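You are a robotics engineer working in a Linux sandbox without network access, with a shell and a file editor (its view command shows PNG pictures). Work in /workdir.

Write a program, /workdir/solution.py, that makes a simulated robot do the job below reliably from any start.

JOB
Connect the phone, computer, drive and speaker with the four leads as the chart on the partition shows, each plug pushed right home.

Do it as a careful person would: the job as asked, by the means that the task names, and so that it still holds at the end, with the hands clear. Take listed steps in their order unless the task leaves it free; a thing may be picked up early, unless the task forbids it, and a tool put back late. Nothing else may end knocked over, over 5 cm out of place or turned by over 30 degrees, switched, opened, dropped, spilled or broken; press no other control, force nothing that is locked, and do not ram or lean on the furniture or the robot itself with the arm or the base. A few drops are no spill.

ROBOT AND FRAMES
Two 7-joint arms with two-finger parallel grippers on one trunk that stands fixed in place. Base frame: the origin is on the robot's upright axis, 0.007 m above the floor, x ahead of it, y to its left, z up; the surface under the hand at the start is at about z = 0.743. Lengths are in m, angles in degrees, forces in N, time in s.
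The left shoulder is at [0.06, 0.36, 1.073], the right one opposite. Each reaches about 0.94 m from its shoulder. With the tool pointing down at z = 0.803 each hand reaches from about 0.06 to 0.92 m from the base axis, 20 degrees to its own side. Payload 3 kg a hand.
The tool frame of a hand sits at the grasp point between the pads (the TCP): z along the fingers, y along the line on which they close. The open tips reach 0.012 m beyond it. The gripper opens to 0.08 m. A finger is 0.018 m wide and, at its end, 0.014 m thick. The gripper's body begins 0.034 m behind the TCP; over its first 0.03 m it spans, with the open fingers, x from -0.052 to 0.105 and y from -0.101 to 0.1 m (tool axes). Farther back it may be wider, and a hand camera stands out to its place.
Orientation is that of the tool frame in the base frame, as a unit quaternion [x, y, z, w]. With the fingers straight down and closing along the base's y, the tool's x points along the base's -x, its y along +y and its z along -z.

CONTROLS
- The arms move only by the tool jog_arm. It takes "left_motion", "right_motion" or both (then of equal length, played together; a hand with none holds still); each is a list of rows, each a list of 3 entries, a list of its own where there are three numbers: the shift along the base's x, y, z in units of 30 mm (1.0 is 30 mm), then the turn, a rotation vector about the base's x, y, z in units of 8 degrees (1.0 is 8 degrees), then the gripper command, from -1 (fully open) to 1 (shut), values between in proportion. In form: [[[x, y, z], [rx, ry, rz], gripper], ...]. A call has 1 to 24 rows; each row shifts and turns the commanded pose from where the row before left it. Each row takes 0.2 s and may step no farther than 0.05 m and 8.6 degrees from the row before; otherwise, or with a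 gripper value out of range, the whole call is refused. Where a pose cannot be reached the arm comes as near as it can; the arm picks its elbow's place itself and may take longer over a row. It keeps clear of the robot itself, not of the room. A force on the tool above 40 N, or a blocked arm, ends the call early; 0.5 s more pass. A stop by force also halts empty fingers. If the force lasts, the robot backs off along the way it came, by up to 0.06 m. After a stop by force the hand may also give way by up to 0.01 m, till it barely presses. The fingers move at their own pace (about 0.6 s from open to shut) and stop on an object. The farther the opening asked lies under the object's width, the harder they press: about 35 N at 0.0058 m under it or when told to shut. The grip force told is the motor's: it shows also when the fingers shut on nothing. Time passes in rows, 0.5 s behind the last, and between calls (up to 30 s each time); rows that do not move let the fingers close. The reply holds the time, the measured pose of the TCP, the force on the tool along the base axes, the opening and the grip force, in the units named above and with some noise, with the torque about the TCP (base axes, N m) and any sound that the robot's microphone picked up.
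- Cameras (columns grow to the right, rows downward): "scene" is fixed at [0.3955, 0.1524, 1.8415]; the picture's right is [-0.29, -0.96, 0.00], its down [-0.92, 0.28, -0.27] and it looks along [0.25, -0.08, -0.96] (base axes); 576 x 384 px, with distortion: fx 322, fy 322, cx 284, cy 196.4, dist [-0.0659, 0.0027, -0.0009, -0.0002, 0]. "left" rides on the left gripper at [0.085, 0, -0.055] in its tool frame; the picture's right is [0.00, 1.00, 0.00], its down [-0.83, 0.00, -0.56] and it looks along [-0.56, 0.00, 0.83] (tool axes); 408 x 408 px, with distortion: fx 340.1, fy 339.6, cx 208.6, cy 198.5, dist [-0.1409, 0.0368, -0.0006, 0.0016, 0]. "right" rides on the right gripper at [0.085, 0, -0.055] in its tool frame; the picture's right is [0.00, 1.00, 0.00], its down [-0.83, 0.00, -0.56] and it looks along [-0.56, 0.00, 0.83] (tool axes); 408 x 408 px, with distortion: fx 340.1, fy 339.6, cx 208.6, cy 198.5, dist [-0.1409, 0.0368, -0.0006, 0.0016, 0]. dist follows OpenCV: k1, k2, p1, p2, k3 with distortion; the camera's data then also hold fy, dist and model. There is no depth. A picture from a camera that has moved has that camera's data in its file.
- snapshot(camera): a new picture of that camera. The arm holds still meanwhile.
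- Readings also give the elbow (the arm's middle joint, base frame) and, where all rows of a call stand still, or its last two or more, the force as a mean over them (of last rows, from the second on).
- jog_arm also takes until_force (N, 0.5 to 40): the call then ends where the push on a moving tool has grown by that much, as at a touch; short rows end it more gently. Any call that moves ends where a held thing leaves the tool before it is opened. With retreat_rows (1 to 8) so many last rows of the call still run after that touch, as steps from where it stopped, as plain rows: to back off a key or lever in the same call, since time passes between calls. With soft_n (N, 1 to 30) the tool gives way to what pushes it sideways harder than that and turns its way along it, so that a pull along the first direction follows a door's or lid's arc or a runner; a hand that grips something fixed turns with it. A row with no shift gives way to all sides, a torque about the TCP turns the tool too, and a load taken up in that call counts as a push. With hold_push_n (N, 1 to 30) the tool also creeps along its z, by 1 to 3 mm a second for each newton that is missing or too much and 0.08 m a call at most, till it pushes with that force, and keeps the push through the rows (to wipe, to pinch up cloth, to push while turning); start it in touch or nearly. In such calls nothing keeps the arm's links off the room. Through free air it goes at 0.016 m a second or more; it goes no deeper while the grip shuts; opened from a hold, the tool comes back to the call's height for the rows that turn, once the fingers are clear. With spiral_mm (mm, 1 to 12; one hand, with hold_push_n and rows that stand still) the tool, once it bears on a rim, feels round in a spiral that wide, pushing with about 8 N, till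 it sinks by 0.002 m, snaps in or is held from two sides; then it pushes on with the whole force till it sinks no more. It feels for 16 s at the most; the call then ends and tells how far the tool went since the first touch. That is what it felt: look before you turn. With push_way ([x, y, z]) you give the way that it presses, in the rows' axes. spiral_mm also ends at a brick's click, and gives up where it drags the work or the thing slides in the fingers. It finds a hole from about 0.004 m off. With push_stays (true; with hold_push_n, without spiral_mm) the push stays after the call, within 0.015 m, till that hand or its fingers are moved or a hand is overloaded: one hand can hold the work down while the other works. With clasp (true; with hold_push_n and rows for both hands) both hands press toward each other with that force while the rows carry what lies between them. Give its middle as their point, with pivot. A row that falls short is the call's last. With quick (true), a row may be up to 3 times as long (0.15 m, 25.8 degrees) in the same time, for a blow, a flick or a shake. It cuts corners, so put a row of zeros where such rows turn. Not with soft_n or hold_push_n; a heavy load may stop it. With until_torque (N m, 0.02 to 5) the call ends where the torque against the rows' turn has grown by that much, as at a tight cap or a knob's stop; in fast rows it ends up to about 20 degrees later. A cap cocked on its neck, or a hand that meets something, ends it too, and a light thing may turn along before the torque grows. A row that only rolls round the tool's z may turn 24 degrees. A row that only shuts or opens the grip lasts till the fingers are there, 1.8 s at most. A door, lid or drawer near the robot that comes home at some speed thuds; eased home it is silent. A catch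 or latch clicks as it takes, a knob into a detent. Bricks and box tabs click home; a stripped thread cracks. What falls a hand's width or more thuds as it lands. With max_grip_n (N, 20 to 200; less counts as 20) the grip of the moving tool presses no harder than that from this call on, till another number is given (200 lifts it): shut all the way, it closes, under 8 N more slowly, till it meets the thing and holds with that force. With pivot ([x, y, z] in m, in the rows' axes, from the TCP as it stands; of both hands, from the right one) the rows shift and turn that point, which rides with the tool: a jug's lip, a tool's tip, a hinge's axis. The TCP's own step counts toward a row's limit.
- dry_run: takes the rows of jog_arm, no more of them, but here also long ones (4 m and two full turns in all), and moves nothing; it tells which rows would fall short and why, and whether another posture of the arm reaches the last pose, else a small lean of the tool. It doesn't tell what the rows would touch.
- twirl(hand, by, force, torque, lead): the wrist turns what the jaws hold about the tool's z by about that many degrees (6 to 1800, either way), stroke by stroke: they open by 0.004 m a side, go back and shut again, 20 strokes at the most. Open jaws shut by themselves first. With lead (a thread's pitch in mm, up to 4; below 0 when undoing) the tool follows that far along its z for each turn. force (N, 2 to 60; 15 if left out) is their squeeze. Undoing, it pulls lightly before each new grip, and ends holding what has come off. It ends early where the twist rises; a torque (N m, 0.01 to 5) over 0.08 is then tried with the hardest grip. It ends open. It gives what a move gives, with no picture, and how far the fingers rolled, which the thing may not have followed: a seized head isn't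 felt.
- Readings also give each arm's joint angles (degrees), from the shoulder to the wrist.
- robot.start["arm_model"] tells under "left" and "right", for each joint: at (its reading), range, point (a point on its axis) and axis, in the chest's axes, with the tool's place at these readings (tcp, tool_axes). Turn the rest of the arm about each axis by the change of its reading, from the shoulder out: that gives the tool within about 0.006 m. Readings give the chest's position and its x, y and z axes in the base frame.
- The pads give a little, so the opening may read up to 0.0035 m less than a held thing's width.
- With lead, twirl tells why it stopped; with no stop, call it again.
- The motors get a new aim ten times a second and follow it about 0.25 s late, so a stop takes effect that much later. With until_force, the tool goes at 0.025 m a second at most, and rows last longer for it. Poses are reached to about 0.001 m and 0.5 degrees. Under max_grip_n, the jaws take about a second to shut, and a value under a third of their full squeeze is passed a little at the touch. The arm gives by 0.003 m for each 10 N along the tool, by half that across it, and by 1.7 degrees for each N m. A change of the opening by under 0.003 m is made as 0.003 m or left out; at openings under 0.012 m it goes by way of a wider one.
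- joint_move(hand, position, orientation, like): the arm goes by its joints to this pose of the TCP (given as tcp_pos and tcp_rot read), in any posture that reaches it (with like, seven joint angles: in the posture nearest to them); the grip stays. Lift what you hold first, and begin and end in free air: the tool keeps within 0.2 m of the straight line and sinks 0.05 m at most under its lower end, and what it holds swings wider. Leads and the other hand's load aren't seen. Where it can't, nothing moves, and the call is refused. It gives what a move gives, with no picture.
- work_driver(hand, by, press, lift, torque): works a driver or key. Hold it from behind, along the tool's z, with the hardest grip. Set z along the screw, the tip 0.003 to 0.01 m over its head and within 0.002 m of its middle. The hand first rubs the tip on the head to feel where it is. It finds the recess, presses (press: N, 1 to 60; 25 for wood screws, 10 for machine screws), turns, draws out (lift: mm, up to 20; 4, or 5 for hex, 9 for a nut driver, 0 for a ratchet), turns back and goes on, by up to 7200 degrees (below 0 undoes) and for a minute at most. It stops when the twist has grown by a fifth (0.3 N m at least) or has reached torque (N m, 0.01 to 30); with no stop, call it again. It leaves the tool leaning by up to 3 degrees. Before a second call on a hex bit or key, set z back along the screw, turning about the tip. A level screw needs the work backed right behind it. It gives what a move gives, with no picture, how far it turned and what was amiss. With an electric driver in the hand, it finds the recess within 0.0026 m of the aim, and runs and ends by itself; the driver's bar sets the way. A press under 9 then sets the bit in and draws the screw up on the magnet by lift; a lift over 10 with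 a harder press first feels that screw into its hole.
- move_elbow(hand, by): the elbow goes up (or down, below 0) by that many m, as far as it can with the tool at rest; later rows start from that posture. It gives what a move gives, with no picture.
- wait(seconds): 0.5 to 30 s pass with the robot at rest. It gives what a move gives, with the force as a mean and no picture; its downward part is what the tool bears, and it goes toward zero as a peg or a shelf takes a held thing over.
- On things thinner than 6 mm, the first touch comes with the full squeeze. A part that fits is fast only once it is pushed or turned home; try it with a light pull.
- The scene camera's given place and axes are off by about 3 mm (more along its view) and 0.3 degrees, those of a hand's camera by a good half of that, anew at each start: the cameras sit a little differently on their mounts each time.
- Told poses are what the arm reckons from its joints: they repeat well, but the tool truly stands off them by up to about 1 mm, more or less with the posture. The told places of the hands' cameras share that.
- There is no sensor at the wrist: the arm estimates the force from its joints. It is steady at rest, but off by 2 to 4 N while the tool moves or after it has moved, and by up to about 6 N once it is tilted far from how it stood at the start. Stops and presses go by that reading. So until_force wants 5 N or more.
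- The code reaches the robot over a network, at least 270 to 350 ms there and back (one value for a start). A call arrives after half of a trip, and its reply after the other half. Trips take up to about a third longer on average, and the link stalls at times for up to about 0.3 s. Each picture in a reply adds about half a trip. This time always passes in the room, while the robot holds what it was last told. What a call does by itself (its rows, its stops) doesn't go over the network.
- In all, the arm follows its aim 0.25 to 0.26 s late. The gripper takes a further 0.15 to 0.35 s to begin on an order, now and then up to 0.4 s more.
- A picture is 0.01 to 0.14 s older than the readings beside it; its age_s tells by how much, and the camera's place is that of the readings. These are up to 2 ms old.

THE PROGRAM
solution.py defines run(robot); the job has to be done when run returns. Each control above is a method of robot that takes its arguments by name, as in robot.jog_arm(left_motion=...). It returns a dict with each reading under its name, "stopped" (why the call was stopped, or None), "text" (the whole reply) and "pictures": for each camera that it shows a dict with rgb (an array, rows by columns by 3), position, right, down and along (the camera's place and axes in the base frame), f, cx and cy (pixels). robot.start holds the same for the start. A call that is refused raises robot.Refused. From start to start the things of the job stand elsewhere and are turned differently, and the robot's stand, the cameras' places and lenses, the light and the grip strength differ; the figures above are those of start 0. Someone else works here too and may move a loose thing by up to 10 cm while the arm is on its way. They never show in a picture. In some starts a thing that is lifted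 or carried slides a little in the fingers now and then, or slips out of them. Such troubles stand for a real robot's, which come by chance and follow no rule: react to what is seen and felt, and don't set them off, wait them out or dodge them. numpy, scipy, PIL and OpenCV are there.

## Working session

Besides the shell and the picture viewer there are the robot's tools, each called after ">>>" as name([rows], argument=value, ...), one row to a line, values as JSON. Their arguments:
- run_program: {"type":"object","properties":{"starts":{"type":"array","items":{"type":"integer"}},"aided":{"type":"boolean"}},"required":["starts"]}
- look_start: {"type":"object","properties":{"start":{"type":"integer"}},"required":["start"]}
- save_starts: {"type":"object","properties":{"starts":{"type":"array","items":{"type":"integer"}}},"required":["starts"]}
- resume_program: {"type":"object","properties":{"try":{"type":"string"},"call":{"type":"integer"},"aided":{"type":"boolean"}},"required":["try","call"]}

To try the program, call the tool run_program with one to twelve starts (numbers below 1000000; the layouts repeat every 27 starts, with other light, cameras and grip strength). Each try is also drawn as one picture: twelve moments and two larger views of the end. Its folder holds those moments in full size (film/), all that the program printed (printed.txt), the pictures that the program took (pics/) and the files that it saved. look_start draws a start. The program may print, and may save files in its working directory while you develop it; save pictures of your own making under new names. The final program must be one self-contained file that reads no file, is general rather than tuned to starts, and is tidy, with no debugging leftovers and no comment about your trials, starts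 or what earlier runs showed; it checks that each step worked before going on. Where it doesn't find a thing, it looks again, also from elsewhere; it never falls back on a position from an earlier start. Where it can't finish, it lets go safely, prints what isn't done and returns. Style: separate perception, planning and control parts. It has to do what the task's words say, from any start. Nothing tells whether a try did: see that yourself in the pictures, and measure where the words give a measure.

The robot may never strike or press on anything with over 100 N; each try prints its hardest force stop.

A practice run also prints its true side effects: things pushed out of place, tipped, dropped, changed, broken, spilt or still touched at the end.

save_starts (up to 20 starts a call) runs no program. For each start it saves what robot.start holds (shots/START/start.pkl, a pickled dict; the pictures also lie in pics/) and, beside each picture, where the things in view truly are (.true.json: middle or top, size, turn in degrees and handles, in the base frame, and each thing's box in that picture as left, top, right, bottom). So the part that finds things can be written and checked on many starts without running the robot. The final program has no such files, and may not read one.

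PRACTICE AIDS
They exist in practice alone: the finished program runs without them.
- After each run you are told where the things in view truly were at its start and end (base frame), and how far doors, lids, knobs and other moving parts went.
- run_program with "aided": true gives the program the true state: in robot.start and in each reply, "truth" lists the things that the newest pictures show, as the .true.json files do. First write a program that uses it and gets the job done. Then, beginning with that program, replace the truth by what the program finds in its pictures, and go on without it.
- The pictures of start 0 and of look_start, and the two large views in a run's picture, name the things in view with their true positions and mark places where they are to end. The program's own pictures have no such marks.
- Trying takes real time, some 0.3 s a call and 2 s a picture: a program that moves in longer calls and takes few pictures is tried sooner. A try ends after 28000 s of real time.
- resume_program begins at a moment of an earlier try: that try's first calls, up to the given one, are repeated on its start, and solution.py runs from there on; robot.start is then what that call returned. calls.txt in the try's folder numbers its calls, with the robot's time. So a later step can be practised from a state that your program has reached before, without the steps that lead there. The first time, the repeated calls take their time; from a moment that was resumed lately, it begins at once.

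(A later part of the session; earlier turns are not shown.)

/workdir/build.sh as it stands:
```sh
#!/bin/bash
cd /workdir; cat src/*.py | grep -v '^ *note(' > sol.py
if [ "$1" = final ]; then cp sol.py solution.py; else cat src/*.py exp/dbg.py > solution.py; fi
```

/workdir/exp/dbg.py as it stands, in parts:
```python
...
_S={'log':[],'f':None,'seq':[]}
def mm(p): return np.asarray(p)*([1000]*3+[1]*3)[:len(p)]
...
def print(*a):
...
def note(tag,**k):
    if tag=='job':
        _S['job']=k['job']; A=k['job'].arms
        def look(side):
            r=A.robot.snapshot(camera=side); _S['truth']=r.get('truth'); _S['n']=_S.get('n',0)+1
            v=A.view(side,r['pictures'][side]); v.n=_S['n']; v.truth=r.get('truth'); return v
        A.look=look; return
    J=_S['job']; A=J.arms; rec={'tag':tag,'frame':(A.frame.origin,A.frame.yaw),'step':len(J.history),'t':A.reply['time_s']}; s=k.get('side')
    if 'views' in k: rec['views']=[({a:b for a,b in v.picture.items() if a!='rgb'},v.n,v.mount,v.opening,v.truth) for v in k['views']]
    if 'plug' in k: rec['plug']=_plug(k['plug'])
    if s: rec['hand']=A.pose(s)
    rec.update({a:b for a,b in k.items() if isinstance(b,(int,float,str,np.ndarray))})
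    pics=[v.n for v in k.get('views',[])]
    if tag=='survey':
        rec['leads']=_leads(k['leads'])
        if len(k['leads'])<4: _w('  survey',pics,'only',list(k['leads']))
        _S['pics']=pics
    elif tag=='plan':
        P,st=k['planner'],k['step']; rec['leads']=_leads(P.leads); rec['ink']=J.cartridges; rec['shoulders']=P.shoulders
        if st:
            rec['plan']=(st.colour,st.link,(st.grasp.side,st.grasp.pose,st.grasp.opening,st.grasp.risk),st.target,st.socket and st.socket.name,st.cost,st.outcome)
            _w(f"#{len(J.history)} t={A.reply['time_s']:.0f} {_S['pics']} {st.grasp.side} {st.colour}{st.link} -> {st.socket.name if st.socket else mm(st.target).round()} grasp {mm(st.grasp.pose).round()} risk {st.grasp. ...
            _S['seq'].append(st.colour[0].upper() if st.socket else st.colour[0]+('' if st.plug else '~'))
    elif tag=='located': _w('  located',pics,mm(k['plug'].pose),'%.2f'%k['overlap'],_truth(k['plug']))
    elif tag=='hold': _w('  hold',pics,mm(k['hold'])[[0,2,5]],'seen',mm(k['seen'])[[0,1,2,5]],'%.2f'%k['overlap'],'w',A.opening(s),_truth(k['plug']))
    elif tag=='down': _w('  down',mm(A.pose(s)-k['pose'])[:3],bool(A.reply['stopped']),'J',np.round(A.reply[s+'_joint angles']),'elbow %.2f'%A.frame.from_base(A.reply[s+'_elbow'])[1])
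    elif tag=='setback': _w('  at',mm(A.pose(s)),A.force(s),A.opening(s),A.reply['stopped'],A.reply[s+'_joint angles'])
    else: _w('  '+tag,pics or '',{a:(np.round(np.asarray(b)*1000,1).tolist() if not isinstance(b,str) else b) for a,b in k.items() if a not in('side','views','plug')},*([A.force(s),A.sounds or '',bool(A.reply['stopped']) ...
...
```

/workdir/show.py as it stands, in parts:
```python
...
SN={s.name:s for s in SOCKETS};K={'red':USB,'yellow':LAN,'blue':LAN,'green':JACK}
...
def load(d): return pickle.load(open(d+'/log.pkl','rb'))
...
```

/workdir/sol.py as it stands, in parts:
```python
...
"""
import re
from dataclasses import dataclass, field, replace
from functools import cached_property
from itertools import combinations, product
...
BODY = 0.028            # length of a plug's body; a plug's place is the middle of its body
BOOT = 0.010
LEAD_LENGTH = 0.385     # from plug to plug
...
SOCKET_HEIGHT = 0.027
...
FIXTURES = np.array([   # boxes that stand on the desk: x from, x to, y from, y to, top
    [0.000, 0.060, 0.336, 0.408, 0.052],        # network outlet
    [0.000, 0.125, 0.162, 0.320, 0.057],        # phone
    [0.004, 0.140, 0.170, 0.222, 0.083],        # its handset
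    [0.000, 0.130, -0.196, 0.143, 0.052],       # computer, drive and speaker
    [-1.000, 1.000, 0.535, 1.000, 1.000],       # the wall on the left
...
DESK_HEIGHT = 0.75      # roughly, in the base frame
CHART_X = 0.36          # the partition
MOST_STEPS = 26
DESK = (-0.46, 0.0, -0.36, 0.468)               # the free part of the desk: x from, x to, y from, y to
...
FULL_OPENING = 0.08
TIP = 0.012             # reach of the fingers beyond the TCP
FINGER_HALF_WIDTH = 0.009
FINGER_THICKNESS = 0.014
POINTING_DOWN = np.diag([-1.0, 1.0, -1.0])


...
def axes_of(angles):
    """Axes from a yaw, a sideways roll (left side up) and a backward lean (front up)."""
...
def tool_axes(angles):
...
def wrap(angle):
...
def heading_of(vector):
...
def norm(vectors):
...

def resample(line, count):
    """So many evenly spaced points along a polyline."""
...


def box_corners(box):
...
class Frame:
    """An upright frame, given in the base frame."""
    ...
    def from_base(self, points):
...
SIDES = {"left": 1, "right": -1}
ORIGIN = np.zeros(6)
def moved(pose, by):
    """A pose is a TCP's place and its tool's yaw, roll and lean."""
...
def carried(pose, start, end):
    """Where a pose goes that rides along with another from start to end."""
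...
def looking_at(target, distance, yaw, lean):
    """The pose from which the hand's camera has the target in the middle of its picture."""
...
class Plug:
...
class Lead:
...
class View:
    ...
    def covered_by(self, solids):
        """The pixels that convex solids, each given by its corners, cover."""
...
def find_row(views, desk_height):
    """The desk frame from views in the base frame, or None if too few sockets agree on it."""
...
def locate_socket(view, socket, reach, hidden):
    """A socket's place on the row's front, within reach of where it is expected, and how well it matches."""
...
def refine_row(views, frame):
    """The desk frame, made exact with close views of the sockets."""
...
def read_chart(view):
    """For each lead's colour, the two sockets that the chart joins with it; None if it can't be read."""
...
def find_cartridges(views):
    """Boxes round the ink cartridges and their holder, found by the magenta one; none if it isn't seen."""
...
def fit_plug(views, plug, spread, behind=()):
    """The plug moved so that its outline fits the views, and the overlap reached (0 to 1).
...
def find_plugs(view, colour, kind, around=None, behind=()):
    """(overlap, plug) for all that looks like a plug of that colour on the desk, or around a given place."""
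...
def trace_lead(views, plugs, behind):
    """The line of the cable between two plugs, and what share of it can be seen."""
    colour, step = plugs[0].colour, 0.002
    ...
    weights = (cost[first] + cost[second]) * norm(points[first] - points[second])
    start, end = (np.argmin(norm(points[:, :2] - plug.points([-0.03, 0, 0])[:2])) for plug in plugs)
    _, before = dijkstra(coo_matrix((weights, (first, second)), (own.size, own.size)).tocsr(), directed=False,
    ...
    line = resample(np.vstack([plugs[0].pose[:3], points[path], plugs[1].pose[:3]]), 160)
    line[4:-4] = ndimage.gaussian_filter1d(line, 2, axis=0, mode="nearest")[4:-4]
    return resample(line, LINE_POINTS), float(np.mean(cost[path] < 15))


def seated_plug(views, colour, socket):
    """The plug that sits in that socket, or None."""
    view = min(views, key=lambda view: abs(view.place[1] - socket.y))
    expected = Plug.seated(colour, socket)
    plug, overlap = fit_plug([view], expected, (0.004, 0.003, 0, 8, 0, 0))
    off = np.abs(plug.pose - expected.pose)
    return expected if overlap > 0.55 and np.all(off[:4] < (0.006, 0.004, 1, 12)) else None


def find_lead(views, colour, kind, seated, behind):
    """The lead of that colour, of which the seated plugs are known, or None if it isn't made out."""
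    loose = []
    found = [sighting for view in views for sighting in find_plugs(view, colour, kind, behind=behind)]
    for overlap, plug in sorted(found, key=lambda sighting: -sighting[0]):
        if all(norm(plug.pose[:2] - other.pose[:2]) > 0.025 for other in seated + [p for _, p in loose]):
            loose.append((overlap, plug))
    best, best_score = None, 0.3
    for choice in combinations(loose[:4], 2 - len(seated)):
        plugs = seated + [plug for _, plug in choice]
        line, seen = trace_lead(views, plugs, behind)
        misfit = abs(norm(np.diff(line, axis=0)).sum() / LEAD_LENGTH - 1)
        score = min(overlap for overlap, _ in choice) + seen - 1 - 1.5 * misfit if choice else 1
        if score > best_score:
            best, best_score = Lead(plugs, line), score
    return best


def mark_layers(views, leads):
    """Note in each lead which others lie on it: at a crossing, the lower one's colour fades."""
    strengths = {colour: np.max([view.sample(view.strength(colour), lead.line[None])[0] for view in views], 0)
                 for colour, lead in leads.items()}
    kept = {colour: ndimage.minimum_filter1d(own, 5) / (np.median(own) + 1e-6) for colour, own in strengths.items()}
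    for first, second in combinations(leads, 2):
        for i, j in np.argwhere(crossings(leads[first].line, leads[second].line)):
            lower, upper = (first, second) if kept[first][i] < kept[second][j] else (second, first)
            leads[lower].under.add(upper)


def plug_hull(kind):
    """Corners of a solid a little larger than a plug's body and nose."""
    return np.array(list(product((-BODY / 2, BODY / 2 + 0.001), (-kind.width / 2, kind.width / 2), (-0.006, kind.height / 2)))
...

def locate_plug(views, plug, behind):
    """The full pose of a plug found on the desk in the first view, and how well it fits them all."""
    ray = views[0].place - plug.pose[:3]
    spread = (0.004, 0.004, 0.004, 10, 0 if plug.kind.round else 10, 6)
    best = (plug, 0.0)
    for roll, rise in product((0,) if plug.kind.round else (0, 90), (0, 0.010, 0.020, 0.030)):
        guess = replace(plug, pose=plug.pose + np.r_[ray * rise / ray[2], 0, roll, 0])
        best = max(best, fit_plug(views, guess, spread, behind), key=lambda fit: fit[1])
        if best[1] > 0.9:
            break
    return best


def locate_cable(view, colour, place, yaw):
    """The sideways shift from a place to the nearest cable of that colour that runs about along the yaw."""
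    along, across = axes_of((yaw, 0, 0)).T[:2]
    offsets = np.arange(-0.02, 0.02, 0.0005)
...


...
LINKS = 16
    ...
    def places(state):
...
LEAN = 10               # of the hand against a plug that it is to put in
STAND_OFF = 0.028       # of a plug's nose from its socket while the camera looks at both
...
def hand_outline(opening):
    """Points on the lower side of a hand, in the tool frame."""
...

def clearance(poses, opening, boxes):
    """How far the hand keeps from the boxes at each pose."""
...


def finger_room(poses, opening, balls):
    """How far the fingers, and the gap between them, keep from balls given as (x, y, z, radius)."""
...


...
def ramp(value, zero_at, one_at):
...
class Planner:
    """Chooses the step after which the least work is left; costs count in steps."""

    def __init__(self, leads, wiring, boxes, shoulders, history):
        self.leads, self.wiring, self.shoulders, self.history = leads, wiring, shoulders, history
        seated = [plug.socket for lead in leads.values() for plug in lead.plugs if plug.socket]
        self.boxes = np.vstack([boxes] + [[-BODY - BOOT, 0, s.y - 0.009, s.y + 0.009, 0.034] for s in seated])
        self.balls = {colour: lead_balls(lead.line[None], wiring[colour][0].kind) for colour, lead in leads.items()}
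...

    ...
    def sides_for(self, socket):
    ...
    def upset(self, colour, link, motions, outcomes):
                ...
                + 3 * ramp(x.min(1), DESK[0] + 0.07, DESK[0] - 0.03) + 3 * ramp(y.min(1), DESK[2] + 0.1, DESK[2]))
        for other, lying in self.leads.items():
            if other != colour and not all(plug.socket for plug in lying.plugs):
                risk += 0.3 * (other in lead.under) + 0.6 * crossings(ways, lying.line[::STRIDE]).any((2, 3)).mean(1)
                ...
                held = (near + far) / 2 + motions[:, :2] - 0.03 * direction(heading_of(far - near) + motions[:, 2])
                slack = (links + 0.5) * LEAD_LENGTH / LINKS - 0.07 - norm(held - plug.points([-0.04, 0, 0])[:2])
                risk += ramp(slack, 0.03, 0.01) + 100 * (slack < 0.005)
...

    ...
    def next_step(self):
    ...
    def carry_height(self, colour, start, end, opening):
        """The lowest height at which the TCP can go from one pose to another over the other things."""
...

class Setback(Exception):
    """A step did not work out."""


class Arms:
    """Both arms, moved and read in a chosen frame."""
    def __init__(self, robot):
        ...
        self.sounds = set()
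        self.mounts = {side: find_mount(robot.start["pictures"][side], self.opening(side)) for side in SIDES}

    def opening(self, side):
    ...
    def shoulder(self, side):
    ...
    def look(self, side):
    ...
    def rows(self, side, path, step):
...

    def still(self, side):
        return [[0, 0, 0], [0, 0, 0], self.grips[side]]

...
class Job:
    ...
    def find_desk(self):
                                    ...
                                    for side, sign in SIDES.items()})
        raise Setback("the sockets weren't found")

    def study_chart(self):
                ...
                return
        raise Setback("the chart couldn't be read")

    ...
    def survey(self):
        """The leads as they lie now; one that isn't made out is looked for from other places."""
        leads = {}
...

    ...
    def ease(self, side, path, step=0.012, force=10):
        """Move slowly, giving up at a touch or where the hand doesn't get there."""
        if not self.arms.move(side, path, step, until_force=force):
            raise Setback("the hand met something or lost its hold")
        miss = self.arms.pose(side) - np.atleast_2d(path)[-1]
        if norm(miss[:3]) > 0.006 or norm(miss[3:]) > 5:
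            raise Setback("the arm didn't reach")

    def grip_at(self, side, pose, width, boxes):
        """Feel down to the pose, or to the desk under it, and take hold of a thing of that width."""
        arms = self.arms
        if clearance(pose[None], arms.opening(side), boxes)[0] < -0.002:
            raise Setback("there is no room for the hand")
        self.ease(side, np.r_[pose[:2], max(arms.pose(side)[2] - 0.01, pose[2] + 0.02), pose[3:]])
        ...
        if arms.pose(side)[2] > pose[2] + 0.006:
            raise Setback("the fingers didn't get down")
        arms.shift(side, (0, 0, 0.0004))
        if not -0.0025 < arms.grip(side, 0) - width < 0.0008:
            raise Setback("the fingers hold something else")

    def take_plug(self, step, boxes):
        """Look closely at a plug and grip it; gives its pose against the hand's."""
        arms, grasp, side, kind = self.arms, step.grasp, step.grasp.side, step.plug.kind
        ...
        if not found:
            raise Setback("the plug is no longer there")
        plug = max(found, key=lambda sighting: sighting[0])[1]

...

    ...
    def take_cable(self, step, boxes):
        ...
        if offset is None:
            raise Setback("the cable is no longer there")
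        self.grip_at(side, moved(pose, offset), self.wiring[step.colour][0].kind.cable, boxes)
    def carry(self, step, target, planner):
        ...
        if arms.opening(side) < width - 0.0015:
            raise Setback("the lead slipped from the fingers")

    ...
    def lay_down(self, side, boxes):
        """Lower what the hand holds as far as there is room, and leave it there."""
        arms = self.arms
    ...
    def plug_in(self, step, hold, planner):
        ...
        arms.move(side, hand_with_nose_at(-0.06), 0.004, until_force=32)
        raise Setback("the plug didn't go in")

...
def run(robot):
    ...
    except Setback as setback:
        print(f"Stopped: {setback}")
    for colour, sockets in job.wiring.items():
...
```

```bash
cd /workdir && cat > t_aim.py <<'E'
# true aim error at the stand-off against what the camera tells
import sys
from show import *
np.set_printoptions(suppress=True,precision=1,linewidth=200)
for d in sys.argv[1:]:
    L=load(d)
    for i,r in enumerate(L):
        if r['tag']!='socket': continue
        h=L[i-1]; F=Frame(*r['frame']); c=h['plug'][0]
        def tr(rec,near):
            T=[t for v in rec['views'] for t in v[4] or [] if t['name']==c+' plug']
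            t=min(T,key=lambda t:norm(F.from_base(t['centre'])-near)); return F.from_base(t['centre']),wrap(t['yaw']+90-F.yaw),t['tilt']
        p,yaw,tilt=tr(h,h['plug'][1][:3])
        nx=[q for q in L[i:] if q['tag']=='survey']
        plan=[q for q in L[:i] if q['tag']=='plan'][-1]['plan']; S=SN[plan[4]]
        if not nx: continue
        q,yaw2,_=tr(nx[-1],np.array([-.014,S.y,.027]))
        nose=p[1]+np.sin(np.radians(yaw-yaw2))*(.013+S.kind.nose)
        pr=[(x['y']*1000,x['z']*1000,round(x['depth']*1000,1)) for x in L[i:] if x['tag']=='probe' and x['step']==r['step']]
        print(d[-8:],h['side'][0],c[0],'need y %.1f (nose %.1f) z %.1f tilt %d | sock y %.1f z %.1f plug y %.1f ov %.2f | told-true seat'%((q[1]-p[1])*1e3,(q[1]-nose)*1e3,(q[2]-p[2])*1e3,tilt,r['off'][1]*1e3,r['off'][2]*1e3,(h['plug'][1][1]-S.y)*1e3,h['overlap']),(q-[-.014,S.y,.027])*1e3,'hand y %.1f yaw %.1f'%((h['hand'][1]-S.y)*1e3,h['hand'][3]),len(pr))
E
python3 t_aim.py runs/012_start2 runs/012_start25; python3 - <<'E'
import pickle
L=pickle.load(open('/workdir/runs/012_start25/log.pkl','rb'))
print([t for t in L[0]['views'][1][4] if 'plug' in t['name'] or 'lead' in t['name']][:3])
print([t['name'] for t in L[0]['views'][1][4]])
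E
```

```text
2_start2 l r need y 2.1 (nose 1.7) z -1.0 tilt 89 | sock y 1.8 z -0.3 plug y -0.2 ov 0.92 | told-true seat [-0.5  1.2 -0.7] hand y -0.8 yaw -0.2 3
2_start2 r r need y -0.0 (nose -0.0) z 1.0 tilt 89 | sock y -1.1 z -0.0 plug y -1.0 ov 0.90 | told-true seat [-2.   0.6  0.3] hand y 0.1 yaw 0.3 1
2_start2 l b need y 1.3 (nose 1.3) z 0.0 tilt 86 | sock y 2.1 z -0.8 plug y 0.3 ov 0.91 | told-true seat [ 2.1  0.6 -0.7] hand y -0.1 yaw 0.2 1
2_start2 l b need y 0.5 (nose 0.5) z 0.0 tilt 87 | sock y 2.1 z -0.5 plug y 0.9 ov 0.96 | told-true seat [ 2.1  0.6 -0.7] hand y 0.2 yaw 0.1 2
2_start2 r g need y -0.8 (nose -0.8) z 0.0 tilt 86 | sock y -1.9 z -0.1 plug y -1.0 ov 0.66 | told-true seat [ 1.2 -0.5 -0.7] hand y -0.4 yaw 0.0 2
2_start2 r g need y 0.5 (nose -0.5) z 1.0 tilt 86 | sock y -0.9 z -0.1 plug y -0.7 ov 0.68 | told-true seat [ 2.   1.1 -0.7] hand y 0.1 yaw 0.0 2
2_start2 l b need y 1.3 (nose 1.3) z -1.0 tilt 88 | sock y 1.8 z -0.8 plug y 0.4 ov 0.94 | told-true seat [ 2.   0.8 -0.7] hand y 0.3 yaw 0.0 1
2_start2 l y need y 0.3 (nose 0.8) z 0.0 tilt 88 | sock y 2.0 z -0.9 plug y 0.6 ov 0.94 | told-true seat [ 1.8  0.3 -0.7] hand y -0.2 yaw -0.2 1
_start25 l b need y -1.0 (nose -1.0) z -1.0 tilt 84 | sock y 1.2 z -0.3 plug y 1.4 ov 0.95 | told-true seat [2.4 0.2 0. ] hand y 0.6 yaw -0.1 1
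_start25 l r need y 0.3 (nose 0.3) z -1.0 tilt 87 | sock y 1.3 z -0.1 plug y 0.6 ov 0.92 | told-true seat [-0.6  0.3  0. ] hand y 0.2 yaw -0.2 1
_start25 l r need y 0.3 (nose 0.3) z 0.0 tilt 88 | sock y 1.4 z -0.2 plug y 0.7 ov 0.92 | told-true seat [-0.3  0.9  0. ] hand y -0.0 yaw 0.0 1
_start25 l g need y -0.9 (nose -0.9) z 2.0 tilt 90 | sock y 0.3 z -0.3 plug y 0.7 ov 0.82 | told-true seat [ 2.4 -0.5  0. ] hand y -0.1 yaw 0.0 1
_start25 l g need y -0.0 (nose -0.0) z 1.0 tilt 84 | sock y 1.3 z -0.2 plug y 1.0 ov 0.78 | told-true seat [2.8 0.9 0. ] hand y 0.2 yaw -0.4 6
_start25 l b need y 0.1 (nose -0.4) z 0.0 tilt 87 | sock y 1.0 z -0.1 plug y 0.8 ov 0.95 | told-true seat [1.5 0.5 0. ] hand y 0.5 yaw 0.0 2
_start25 l y need y 2.1 (nose 2.1) z 0.0 tilt 86 | sock y 1.4 z -0.1 plug y -0.3 ov 0.71 | told-true seat [2.1 0.8 0. ] hand y -1.2 yaw -0.4 1
_start25 l y need y -0.0 (nose -0.0) z 0.0 tilt 86 | sock y 0.9 z -0.1 plug y 1.0 ov 0.83 | told-true seat [2.5 0.6 0. ] hand y 0.3 yaw 0.3 1
[{'name': 'yellow lead', 'centre': [0.476, 0.226, 0.751], 'corners': [[0.511, 0.391, 0.754], [0.511, 0.391, 0.754], [0.441, 0.061, 0.754], [0.441, 0.061, 0.754]], 'top_z': 0.754}, {'name': 'yellow plug', 'centre': [0.516, 0.414, 0.754], 'size': [0.014, 0.012, 0.051], 'yaw': -12.0, 'tilt': 90, 'foot_top_z': [0.748, 0.76]}, {'name': 'yellow plug', 'centre': [0.436, 0.038, 0.754], 'size': [0.014, 0.012, 0.051], 'yaw': 168.0, 'tilt': 90, 'foot_top_z': [0.748, 0.76]}]
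['yellow lead', 'yellow plug', 'yellow plug', 'green lead', 'green plug', 'green plug', 'blue lead', 'blue plug', 'blue plug', 'red lead', 'red plug', 'red plug', 'ink cartridge', 'ink cartridge', 'ink cartridge', 'cartridge holder']
```

```bash
cd /workdir && python3 - <<'E'
import re
def sub(path, old, new, count=1):
    s=open(path).read(); assert old in s,(path,old[:60]); open(path,'w').write(s.replace(old,new,count))
C='src/c_leads.py'
sub(C,'''    """The line of the cable between two plugs, and what share of it can be seen."""''','''    """The line of the cable between two plugs, or from one as far as it shows, and what share of it is seen."""''')
s=open(C).read()
a=s.index("    start, end = (np.argmin(norm(points[:, :2] - plug.points"); b=s.index("    line[4:-4] = ndimage")
s=s[:a]+'''    ends = [np.argmin(norm(points[:, :2] - plug.points([-0.03, 0, 0])[:2])) for plug in plugs]
    totals, before = dijkstra(coo_matrix((weights, (first, second)), (own.size, own.size)).tocsr(), directed=False,
                              indices=ends[0], return_predecessors=True)
    path = ends[1:] or [np.argmax(totals * (own.ravel() > 0.6) * (totals < 1.5))]
    while path[-1] != ends[0]:
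        path.append(before[path[-1]])
    line = resample(np.vstack([plugs[0].pose[:3], points[path[::-1]], *(plug.pose[:3] for plug in plugs[1:])]), 160)
'''+s[b:]
a=s.index("def seated_plug"); b=s.index("def mark_layers")
s=s[:a]+'''def seated_plug(views, colour, socket):
    """The plug that sits in that socket, right home or part of the way, or None."""
    home = Plug.seated(colour, socket)
    best, best_overlap = None, 0.55
    for view, out in product(views, (0, socket.kind.nose / 2)):
        plug, overlap = fit_plug([view], replace(home, pose=moved(home.pose, (-out, 0, 0))), (0.004, 0.003, 0, 8, 0, 0))
        x, y, _, yaw = (plug.pose - home.pose)[:4]
        if overlap > best_overlap and -socket.kind.nose < x < 0.006 and abs(y) < 0.004 and abs(yaw) < 12:
            best, best_overlap = replace(home, pose=moved(home.pose, (min(x, 0), 0, 0))), overlap
    return best


def find_lead(views, colour, kind, seated, behind, guess):
    """The lead of that colour, of which the seated plugs are known, or None if it isn't made out.

    With guess, one plug may be hidden: it is taken to lie where the cable goes out of sight.
    """
    loose = []
    found = [sighting for view in views for sighting in find_plugs(view, colour, kind, behind=behind)]
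    for overlap, plug in sorted(found, key=lambda sighting: -sighting[0]):
        if all(norm(plug.pose[:2] - other.pose[:2]) > 0.025 for other in seated + [p for _, p in loose]):
            loose.append((overlap, plug))
    best, best_score = None, 0.3
    for choice in combinations(loose[:4], 2 - len(seated)):
        plugs = seated + [plug for _, plug in choice]
        line, seen = trace_lead(views, plugs, behind)
        misfit = abs(length_of(line) / LEAD_LENGTH - 1)
        score = min(overlap for overlap, _ in choice) + seen - 1 - 1.5 * misfit if choice else 1
        if score > best_score:
            best, best_score = Lead(plugs, line), score
    if guess and not best and (seated or loose):
        plug = seated[0] if seated else loose[0][1]
        line, _ = trace_lead(views, [plug], behind)
        if length_of(line) > LEAD_LENGTH / 2:
            end = np.r_[line[-1, :2], kind.height / 2, heading_of(line[-1] - line[-9]), 0, 0]
            best = Lead([plug, Plug(colour, kind, end)], line)
    return best


'''+s[b:]
a=s.index("def locate_plug"); b=s.index("def locate_cable")
s=s[:a]+'''def locate_plug(views, plug, behind):
    """A plug that was found in one of the views, in its exact pose: flat on the desk unless it clearly isn't."""
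    flat, overlap = fit_plug(views, plug, (0.004, 0.004, 0, 10, 0, 0), behind)
    best = (flat if overlap > 0.7 else plug, max(overlap + 0.04, 0.75))
    ray = views[0].place - plug.pose[:3]
    for roll, rise in product((0,) if plug.kind.round else (0, 90), (0, 0.010, 0.020, 0.030)):
        if best[1] > 0.9:
            break
        guess = replace(plug, pose=plug.pose + np.r_[ray * rise / ray[2], 0, roll, 0])
        fit = fit_plug(views, guess, (0.004, 0.004, 0.004, 10, 0 if plug.kind.round else 10, 0), behind)
        best = max(best, fit, key=lambda fit: fit[1])
    raised, roll = (best[0].pose - plug.pose)[[2, 4]]
    return flat if overlap > 0.7 and raised < 0.004 and abs(roll) < 15 else best[0]


'''+s[b:]
open(C,'w').write(s)

A='src/a_parts.py'
sub(A,'''def resample(line, count):''','''def length_of(line):
    return norm(np.diff(line, axis=0)).sum()


def resample(line, count):''')
sub(A,"MOST_STEPS = 26","MOST_STEPS = 40")
sub(A,"FINGER_THICKNESS = 0.014\n","FINGER_THICKNESS = 0.014\nGIVE = 0.00028          # of an arm, in m for each N\n")

P='src/d2_plan.py'
sub(P,"slack = (links + 0.5) * LEAD_LENGTH / LINKS - 0.07","slack = (links + 0.5) * length_of(line) / LINKS - 0.07")
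sub(P,'''        for other, lying in self.leads.items():
            if other != colour and not all''','''        risk += 0.8 * ramp(box_distance(outcomes, self.cartridges), 0.02, 0)
        for other, lying in self.leads.items():
            if other != colour and not all''')
s=open(P).read()
a=s.index("def clearance"); b=s.index("def finger_room")
s=s[:a]+'''def box_distance(points, boxes):
    """How far each set of points keeps from the boxes."""
    x, y, z = np.moveaxis(points, -1, 0).astype(np.float32)
    distance = np.ones(len(points))
    for x0, x1, y0, y1, top in boxes.tolist():
        distance = np.minimum(distance, np.max([x0 - x, x - x1, y0 - y, y - y1, z - top], 0).min(1))
    return distance


def clearance(poses, opening, boxes):
    """How far the hand keeps from the boxes at each pose."""
    points = poses[:, :3, None] + tool_axes(poses[:, 3:]) @ hand_outline(opening).T
    return box_distance(points.transpose(0, 2, 1), boxes)


'''+s[b:]
s=s.replace('''    def __init__(self, leads, wiring, boxes, shoulders, history):
        self.leads, self.wiring, self.shoulders, self.history = leads, wiring, shoulders, history
''','''    def __init__(self, leads, wiring, cartridges, shoulders, history):
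        self.leads, self.wiring, self.cartridges = leads, wiring, cartridges
        self.shoulders, self.history = shoulders, history
''').replace('''np.vstack([boxes] + [[-BODY - BOOT, 0, s.y - 0.009, s.y + 0.009, 0.034] for s in seated])''','''np.vstack([FIXTURES, cartridges, *([-BODY - BOOT, 0, s.y - 0.009, s.y + 0.009, 0.034] for s in seated)])''')
open(P,'w').write(s)

R='src/e_arms.py'
s=open(R).read()
a=s.index("    def still(self"); 
s=s[:a]+'''    def call(self, control, **arguments):
        """False if the call was stopped."""
        try:
            self.reply = control(**arguments)
        except self.robot.Refused as refusal:
            raise Setback(f"a move was refused ({refusal})") from None
        self.sounds.update(re.findall(r"\\w+", str(self.reply.get("heard", ""))))
        return not self.reply["stopped"]

    def jog(self, side, rows, **options):
        return all(self.call(self.robot.jog_arm, **{f"{side}_motion": rows[first:first + 24]}, **options)
                   for first in range(0, len(rows), 24))

    def move(self, side, path, step=0.045, **options):
        return self.jog(side, self.rows(side, path, step), **options)

    def shift(self, side, by, step=0.045, **options):
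        return self.move(side, moved(self.pose(side), by), step, **options)

    def ask_opening(self, side, opening):
        """The opening that the fingers go to with the next move."""
        self.grips[side] = float(np.clip(1 - 2 * opening / FULL_OPENING, -1, 1))

    def grip(self, side, opening):
        self.ask_opening(side, opening)
        self.jog(side, [[[0, 0, 0], [0, 0, 0], self.grips[side]]])
        return self.opening(side)

    def tuck_elbow(self, side):
        """Undo the sideways drift of an elbow; the left one is kept well away from the wall."""
        angles = np.array(self.reply[f"{side}_joint angles"])
        drift = (angles[2] - angles[0]) / 2 + (10 if side == "left" else 0)
        if abs(drift) > 10:
            with suppress(Setback):
                self.call(self.robot.joint_move, hand=side, position=list(self.reply[f"{side}_tcp_pos"]),
                          orientation=list(self.reply[f"{side}_tcp_rot"]),
                          like=(angles + [drift, 0, -drift, 0, 0, 0, 0]).tolist())
            note("tuck", was=str(angles), now=str(self.reply[f"{side}_joint angles"]))
'''
open(R,'w').write(s)
sub(A,"import re\n","import re\nfrom contextlib import suppress\n")
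E
cat > src/f_job.py <<'E'


class Job:
    def __init__(self, robot):
        self.arms = Arms(robot)
        self.wiring = {}        # for each lead's colour, its two sockets
        self.home = set()       # the sockets whose plugs were felt to go home
        self.history = []       # the steps taken, and whether they worked
        self.cartridges = np.zeros((0, 5))

    # ---- moving ----------------------------------------------------------------------

    def rest(self, side):
        pose = np.r_[self.arms.shoulder(side) + [0.29, -0.02 * SIDES[side], 0.11], 0, 0, 0]
        if norm(self.arms.pose(side)[:3] - pose[:3]) > 0.01:
            self.arms.move(side, pose)

    def travel(self, side, pose):
        """Take a hand to a pose in free air, with the other one out of its way."""
        self.rest("left" if side == "right" else "right")
        self.arms.move(side, [np.r_[pose[:2], max(pose[2], 0.18), pose[3:]], pose])

    def ease(self, side, path, step=0.012):
        """Move slowly, giving up at a touch or where the hand doesn't get there."""
        if not self.arms.move(side, path, step, until_force=10):
            raise Setback("the hand met something or lost its hold")
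        miss = self.arms.pose(side) - np.atleast_2d(path)[-1]
        if norm(miss[:3]) > 0.006 or norm(miss[3:]) > 5:
            raise Setback("the arm didn't reach")

    # ---- looking ---------------------------------------------------------------------

    def look_from(self, poses):
        """Pictures from both hands; the one that stands farther to the other's side moves first."""
        arms = self.arms
        for side in sorted(poses, key=lambda side: SIDES[side] * (arms.pose(side) - poses[side])[1]):
            arms.ask_opening(side, FULL_OPENING)
            arms.move(side, poses[side])
            arms.tuck_elbow(side)
        return [arms.look(side) for side in poses]

    def find_desk(self):
        arms = self.arms
        views = [arms.view(side, arms.robot.start["pictures"][side]) for side in SIDES]
        for ahead, aside in ((0.72, 0.1), (0.64, 0.0), (0.80, 0.2), (0.72, -0.1), (0.72, 0.25)):
            frame = find_row(views, DESK_HEIGHT)
            if frame:
                arms.frame = frame
                frame = refine_row(self.look_from({side: looking_at((0, y, SOCKET_HEIGHT), 0.24, 0, 8)
                                                   for side, y in zip(SIDES, (0.29, -0.04))}), frame)
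            arms.frame = frame or Frame()
            if frame:
                return
            views = self.look_from({side: looking_at((ahead, aside + 0.17 * sign, DESK_HEIGHT), 0.38, 0, 0)
                                    for side, sign in SIDES.items()})
        raise Setback("the sockets weren't found")

    def study_chart(self):
        for (distance, y), side in product(((0.55, -0.02), (0.50, 0.03), (0.62, -0.07)), ("right", "left")):
            target = np.array([CHART_X, y, 0.15])
            self.travel(side, looking_at(target, distance, heading_of(target - self.arms.shoulder(side)), 38))
            self.wiring = read_chart(self.arms.look(side)) or {}
            if self.wiring:
                return
        raise Setback("the chart couldn't be read")

    def hiding(self):
        return [box_corners(box) for box in self.cartridges[:1]]

    def survey(self):
        """The leads as they lie now; one that isn't made out is looked for from other places."""
        leads, views = {}, []
        for x, y, distance, lean, last in ((-0.11, 0.10, 0.47, -15, False), (-0.16, 0.04, 0.45, -32, False),
                                           (-0.15, 0.17, 0.42, -5, True)):
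            views += self.look_from({side: looking_at((x, y + 0.18 * sign, 0), distance, 0, lean)
                                     for side, sign in SIDES.items()})
            cartridges = find_cartridges(views[1:] + views[:1])
            if len(cartridges):
                self.cartridges = cartridges
            for colour, sockets in self.wiring.items():
                if colour in leads:
                    continue
                seated = [seated_plug(views, colour, socket) or last and socket in self.home and Plug.seated(colour, socket)
                          for socket in sockets]
                lead = find_lead(views, colour, sockets[0].kind, list(filter(None, seated)), self.hiding(), last)
                if lead:
                    leads[colour] = lead
                    self.home -= set(sockets) - {plug.socket for plug in lead.plugs}
            note("survey", views=views, leads=leads)
            if len(leads) == len(self.wiring):
                break
        mark_layers(views[:2], leads)
        return leads

    def inspect(self):
        """Look closely at all plugs; one that stands out of its socket no longer counts as home."""
        plugs = sorted(((colour, socket) for colour, sockets in self.wiring.items() for socket in sockets),
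                       key=lambda plug: -plug[1].y)
        while plugs:
            group = [(colour, socket) for colour, socket in plugs if socket.y > plugs[0][1].y - 0.16]
            target = np.array([-0.01, np.mean([socket.y for _, socket in group]), SOCKET_HEIGHT])
            side = min(SIDES, key=lambda side: norm(self.arms.shoulder(side) - target))
            self.travel(side, looking_at(target, 0.22, 0, -12))
            view = self.arms.look(side)
            for colour, socket in group:
                plug = seated_plug([view], colour, socket)
                note("inspect", name=socket.name, out=plug.pose[0] + BODY / 2 if plug else "None", views=[view])
                if not plug or plug.pose[0] < -BODY / 2 - 0.0025:
                    self.home.discard(socket)
            plugs = plugs[len(group):]

    # ---- taking hold and letting go --------------------------------------------------

    def grip_at(self, side, pose, width, boxes):
        """Feel down to the pose, or to the desk under it, and take hold of a thing of that width."""
        arms = self.arms
        if clearance(pose[None], arms.opening(side), boxes)[0] < -0.002:
            raise Setback("there is no room for the hand")
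        self.ease(side, np.r_[pose[:2], max(arms.pose(side)[2] - 0.01, pose[2] + 0.02), pose[3:]])
        if arms.move(side, moved(pose, (0, 0, 0.007)), 0.006, until_force=8):
            arms.move(side, moved(pose, (0, 0, -0.004)), 0.0015, until_force=6)
        note("down", side=side, pose=pose)
        if arms.pose(side)[2] > pose[2] + 0.006:
            raise Setback("the fingers didn't get down")
        arms.shift(side, (0, 0, 0.0004))
        if not -0.0025 < arms.grip(side, 0) - width < 0.0008:
            raise Setback("the fingers hold something else")

    def take_plug(self, step, boxes):
        """Look closely at a plug and grip it; gives its pose against the hand's."""
        arms, grasp, side, kind = self.arms, step.grasp, step.grasp.side, step.plug.kind

        def find(view):
            found = [(overlap, plug) for overlap, plug in find_plugs(view, step.colour, kind, step.plug.pose, self.hiding())
                     if abs(wrap(plug.pose[3] - step.plug.pose[3])) < 25]
            return max(found, key=lambda sighting: sighting[0])[1] if found else None

        def grasp_pose(plug):
            x, y, z, yaw = plug.pose[:4]
            pose = carried(grasp.pose, step.plug.pose, np.r_[x, y, max(z - 0.004, kind.height / 2), yaw, 0, 0])
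            pose[3] = grasp.pose[3] + wrap(pose[3] - grasp.pose[3])
            return pose

        views = [arms.look(side)]
        plug = find(views[0])
        self.ease(side, moved(grasp_pose(plug or step.plug), (0, 0, 0.05)))
        views.append(arms.look(side))
        plug = find(views[1]) or plug
        if not plug:
            raise Setback("the plug is no longer there")
        plug = locate_plug(views[::-1], plug, self.hiding())
        note("located", side=side, plug=plug, views=views)
        if step.socket and abs(plug.pose[4]) > 40:
            raise Setback("the plug lies on its side")
        self.grip_at(side, grasp_pose(plug), kind.width if abs(plug.pose[4]) < 55 else kind.height, boxes)
        return carried(plug.pose, arms.pose(side), ORIGIN) * [1, 0, 1, 0, 0, 1]

    def take_cable(self, step, boxes):
        side, pose = step.grasp.side, step.grasp.pose
        self.ease(side, moved(pose, (0, 0, 0.05)))
        tip = pose[:3] + TIP * tool_axes(pose[3:])[:, 2]
        offset = locate_cable(self.arms.look(side), step.colour, tip, pose[3])
        if offset is None:
            raise Setback("the cable is no longer there")
        self.grip_at(side, moved(pose, offset), self.wiring[step.colour][0].kind.cable, boxes)

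    def carry(self, step, target, planner):
        arms, side = self.arms, step.grasp.side
        start, width = arms.pose(side), arms.opening(side)
        height = planner.carry_height(step.colour, start, target, width)
        self.ease(side, [np.r_[pose[:2], height, pose[3:]] for pose in (start, target)])
        if arms.opening(side) < width - 0.0015:
            raise Setback("the lead slipped from the fingers")

    def let_go(self, side):
        arms = self.arms
        if norm(arms.force(side)) > 8:
            arms.shift(side, GIVE * arms.force(side), 0.004)
        if arms.grips[side] == 1:
            arms.grip(side, max(arms.opening(side) + 0.010, 0.016))
        start = arms.pose(side)
        arms.move(side, [moved(start, (0, 0, rise)) for rise in (0.005, 0.012, 0.02, 0.03, max(0.15 - start[2], 0.04))])

    def lay_down(self, side, boxes):
        """Lower what the hand holds as far as there is room, and leave it there."""
        arms = self.arms
        if arms.grips[side] == 1 and arms.opening(side) > 0.0015:
            pose = arms.pose(side)
            while pose[2] > TIP + 0.004 and clearance(pose[None], arms.opening(side) + 0.012, boxes)[0] > 0.003:
                pose[2] -= 0.001
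            arms.move(side, pose, 0.004, until_force=6)
        self.let_go(side)

    # ---- plugging in -----------------------------------------------------------------

    def aim(self, side, plug, hold, socket):
        """How far to the side of the held plug the hand's camera sees its socket."""
        view, hand = self.arms.look(side), self.arms.pose(side)
        held, overlap = fit_plug([view], replace(plug, pose=carried(hold, ORIGIN, hand)), (0.002, 0.001, 0.002, 0, 0, 6))
        seen = carried(held.pose, hand, ORIGIN)
        note("hold", side=side, hold=hold, seen=seen, overlap=overlap, plug=replace(plug, pose=carried(hold, ORIGIN, hand)), views=[view])
        place, match = locate_socket(view, socket, 0.004, view.fingers | view.covered_by([held.points(plug_hull(socket.kind))]))
        note("socket", off=place - [0, socket.y, SOCKET_HEIGHT], match=match)
        if match < 0.6:
            return 0.0
        return place[1] - socket.y - 1.4 * seen[1] if overlap > 0.6 else (place[1] - socket.y) / 2

    def plug_in(self, step, hold, planner):
        arms, side, socket = self.arms, step.grasp.side, step.socket
        mouth = carried(ORIGIN, hold, moved(Plug.seated(step.colour, socket).pose, (-socket.kind.nose, 0, 0)))
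        self.carry(step, moved(mouth, (-STAND_OFF, 0, 0)), planner)
        self.ease(side, moved(mouth, (-STAND_OFF, 0, 0)))
        mouth[1] += self.aim(side, step.plug, hold, socket)
        arms.sounds.clear()
        if not (self.enter(side, socket, mouth) and self.push_home(side, mouth[0] + socket.kind.nose)):
            arms.shift(side, (mouth[0] - 0.02 - arms.pose(side)[0], 0, 0), 0.003, until_force=32)
            arms.move(side, moved(mouth, (-0.06, 0, 0)), 0.006, until_force=10)
            raise Setback("the plug didn't go in")
        self.home.add(socket)
        self.let_go(side)

    def enter(self, side, socket, mouth):
        """Feel for the socket's opening round the hand's pose at which the nose should be at it."""
        arms = self.arms
        for y, z in PROBES:
            for x in (-0.008, -0.006):
                arms.move(side, moved(mouth, (x, y, z)), 0.006, until_force=10)
            arms.shift(side, (0.006 + socket.kind.nose + 0.003, 0, 0), 0.0015, until_force=14)
            depth = arms.pose(side)[0] - mouth[0]
            note("probe", side=side, depth=depth, y=y, z=z, at=(arms.pose(side) - mouth)[1:3])
            if arms.opening(side) < socket.kind.width - 0.003:
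                return False
            if depth > 0.003:
                return True
            arms.shift(side, (-0.008, 0, 0), 0.004)
        return False

    def push_home(self, side, end):
        """Push a plug that has entered its socket until it snaps in or stops with the hand at that x."""
        arms = self.arms
        for force in (22, 33):
            held_back = max(-arms.force(side)[0] - 3, 0)
            way = max(end - arms.pose(side)[0], 0) + 0.013
            arms.shift(side, (way, 0, 0), max(0.001, way / 23), until_force=max(force - held_back, 5))
            note("push", side=side, short=end - arms.pose(side)[0])
            if "snap" in arms.sounds:
                return True
        return end - arms.pose(side)[0] < 0.0015

    def press_again(self, plug, planner):
        """Push a plug that sits in its socket home from behind, with the fingers on its boot."""
        arms, side = self.arms, planner.sides_for(plug.socket)[0]
        pose = plug.pose + [-BODY / 2 - FINGER_HALF_WIDTH - 0.003, 0, 0.004, 0, 0, LEAN]
        arms.ask_opening(side, plug.kind.width + 0.008)
        self.travel(side, np.r_[pose[:2], 0.10, pose[3:]])
        self.ease(side, pose)
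        if not plug.kind.cable - 0.002 < arms.grip(side, 0) < plug.kind.width + 0.001:
            raise Setback("the fingers hold something else")
        arms.sounds.clear()
        if self.push_home(side, pose[0] - plug.pose[0] - BODY / 2 - 0.002):
            self.home.add(plug.socket)
        self.let_go(side)

    # ---- the whole job ---------------------------------------------------------------

    def take_step(self, step, planner):
        side, pose = step.grasp.side, step.grasp.pose
        self.arms.ask_opening(side, step.grasp.opening)
        self.travel(side, np.r_[pose[:2], 0.13, pose[3], 0, -8])
        hold = self.take_plug(step, planner.boxes) if step.plug else self.take_cable(step, planner.boxes)
        if step.socket:
            self.plug_in(step, hold, planner)
        else:
            self.carry(step, step.target, planner)
            self.lay_down(side, planner.boxes)

    def attempt(self, action, subject, planner):
        """Whether an action worked; if it didn't, the hand has let go and come up again."""
        try:
            action(subject, planner)
            return True
        except Setback as setback:
            print(f"{subject.colour} lead: {setback}; looking again")
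            side = min(SIDES, key=lambda side: self.arms.pose(side)[2])
            note("setback", side=side)
            self.lay_down(side, planner.boxes)
            return False

    def open_ends(self):
        return [(colour, socket) for colour, sockets in self.wiring.items() for socket in sockets if socket not in self.home]

    def connect_all(self):
        for _ in range(MOST_STEPS):
            if not self.open_ends():
                self.inspect()
            if not self.open_ends():
                return
            leads = self.survey()
            planner = Planner(leads, self.wiring, self.cartridges, {side: self.arms.shoulder(side) for side in SIDES},
                              self.history)
            unsure = [plug for lead in leads.values() for plug in lead.plugs if plug.socket and plug.socket not in self.home]
            if unsure:
                note("press", name=unsure[0].socket.name)
                self.attempt(self.press_again, unsure[0], planner)
                continue
            step = planner.next_step()
            note("plan", planner=planner, step=step)
            if not step:
                raise Setback("no way was found to get at the rest")
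            self.history.append((step, self.attempt(self.take_step, step, planner)))


def run(robot):
    job = Job(robot)
    note("job", job=job)
    try:
        job.find_desk()
        job.study_chart()
        job.connect_all()
    except Setback as setback:
        print(f"Stopped: {setback}")
    for side in sorted(SIDES, key=lambda side: job.arms.pose(side)[2]):
        job.rest(side)
    for colour, socket in job.open_ends():
        print(f"Not done: the {colour} lead isn't home in {socket.name}")
E
python3 - <<'E'
def sub(path, old, new, count=1):
    s=open(path).read(); assert old in s,(path,old[:60]); open(path,'w').write(s.replace(old,new,count))
sub('/workdir/src/e_arms.py','''class Setback(Exception):''','''PROBES = 0.0018 * np.array([(0, 0), (0, 1), (0, -1), (1, 0), (-1, 0), (0, 2), (0, -2), (0, 3), (0, -3)])   # sideways, up


class Setback(Exception):''')
D='/workdir/exp/dbg.py'
sub(D,"mm(k['plug'].pose),'%.2f'%k['overlap'],","mm(k['plug'].pose),")
sub(D,"    if tag=='survey':\n","    if tag=='press': _S['seq'].append('P')\n    if tag=='survey':\n")
E
./build.sh && python3 -c "import sol" && python3 -m pyflakes sol.py 2>&1 | head; cat > t_loc.py <<'E'
import sys
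from show import *
np.set_printoptions(suppress=True,precision=1,linewidth=200)
E=[]
for d in sys.argv[1:]:
    L=load(d)
    for i,r in enumerate(L):
        if r['tag']!='located': continue
        V=views(d,r); F=Frame(*r['frame']); p0=plug(r['plug']); p0.pose[2]=p0.kind.height/2
        f=[[x for x in find_plugs(v,p0.colour,p0.kind,p0.pose) if abs(wrap(x[1].pose[3]-p0.pose[3]))<25] for v in V]
        p=locate_plug(V[::-1],max(f[1] or f[0],key=lambda a:a[0])[1],())
        T=[t for v in r['views'] for t in v[4] or [] if t['name']==p.colour+' plug']
        t=min(T,key=lambda t:norm(F.from_base(t['centre'])-p.pose[:3]))
        e=(p.points([{'red':-.0005,'green':.002}.get(p.colour,.0015),0,0])-F.from_base(t['centre']))@axes_of((p.pose[3],0,0))
        e=np.r_[e*1000,wrap(p.pose[3]-t['yaw']-90+F.yaw)];E.append(e)
        if abs(e).max()>2.2 or not all(f) or abs(p.pose[2]-p.kind.height/2)>1e-5: print(d,[v[1] for v in r['views']],p.colour,[[round(x[0],2) for x in g] for g in f],e,p.pose[2]*1000,p.pose[4],t['tilt'])
print(len(E),np.mean(E,0),np.std(E,0))
E
python3 t_loc.py runs/012_start2 runs/012_start25
```

```text
python3.13: No module named pyflakes
runs/012_start2 [12, 13] yellow [[0.89], [0.87]] [-0.3  1.5  5.2 96.6] 9.866913661815135 64.64217530208452 90
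runs/012_start2 [19, 20] green [[0.89], [0.92]] [-0.  -2.2  0.7 -0.2] 5.0 0.0 90
33 [-0.4  0.3  0.6  2.6] [ 0.7  1.   0.9 16.6]/workdir/sol.py:583: UserWarning: Gimbal lock detected. Setting third angle to zero since it is not possible to uniquely determine all angles.
  inside = view.covered_by([posed(x).points(solid) for solid in solids])
/workdir/sol.py:586: UserWarning: Gimbal lock detected. Setting third angle to zero since it is not possible to uniquely determine all angles.
  near &= mask & ~view.covered_by([posed(x).points(tail)])
/workdir/sol.py:589: UserWarning: Gimbal lock detected. Setting third angle to zero since it is not possible to uniquely determine all angles.
  area += cv2.contourArea(cv2.convexHull(view.project(posed(x).points(solids[0])).astype(np.float32)))
/workdir/sol.py:574: UserWarning: Gimbal lock detected. Setting third angle to zero since it is not possible to uniquely determine all angles.
  moved_plug = posed(x)
```

```bash
cd /workdir && python3 show.py 012_start2 12 13 19 20
```

```text
(no output)
```

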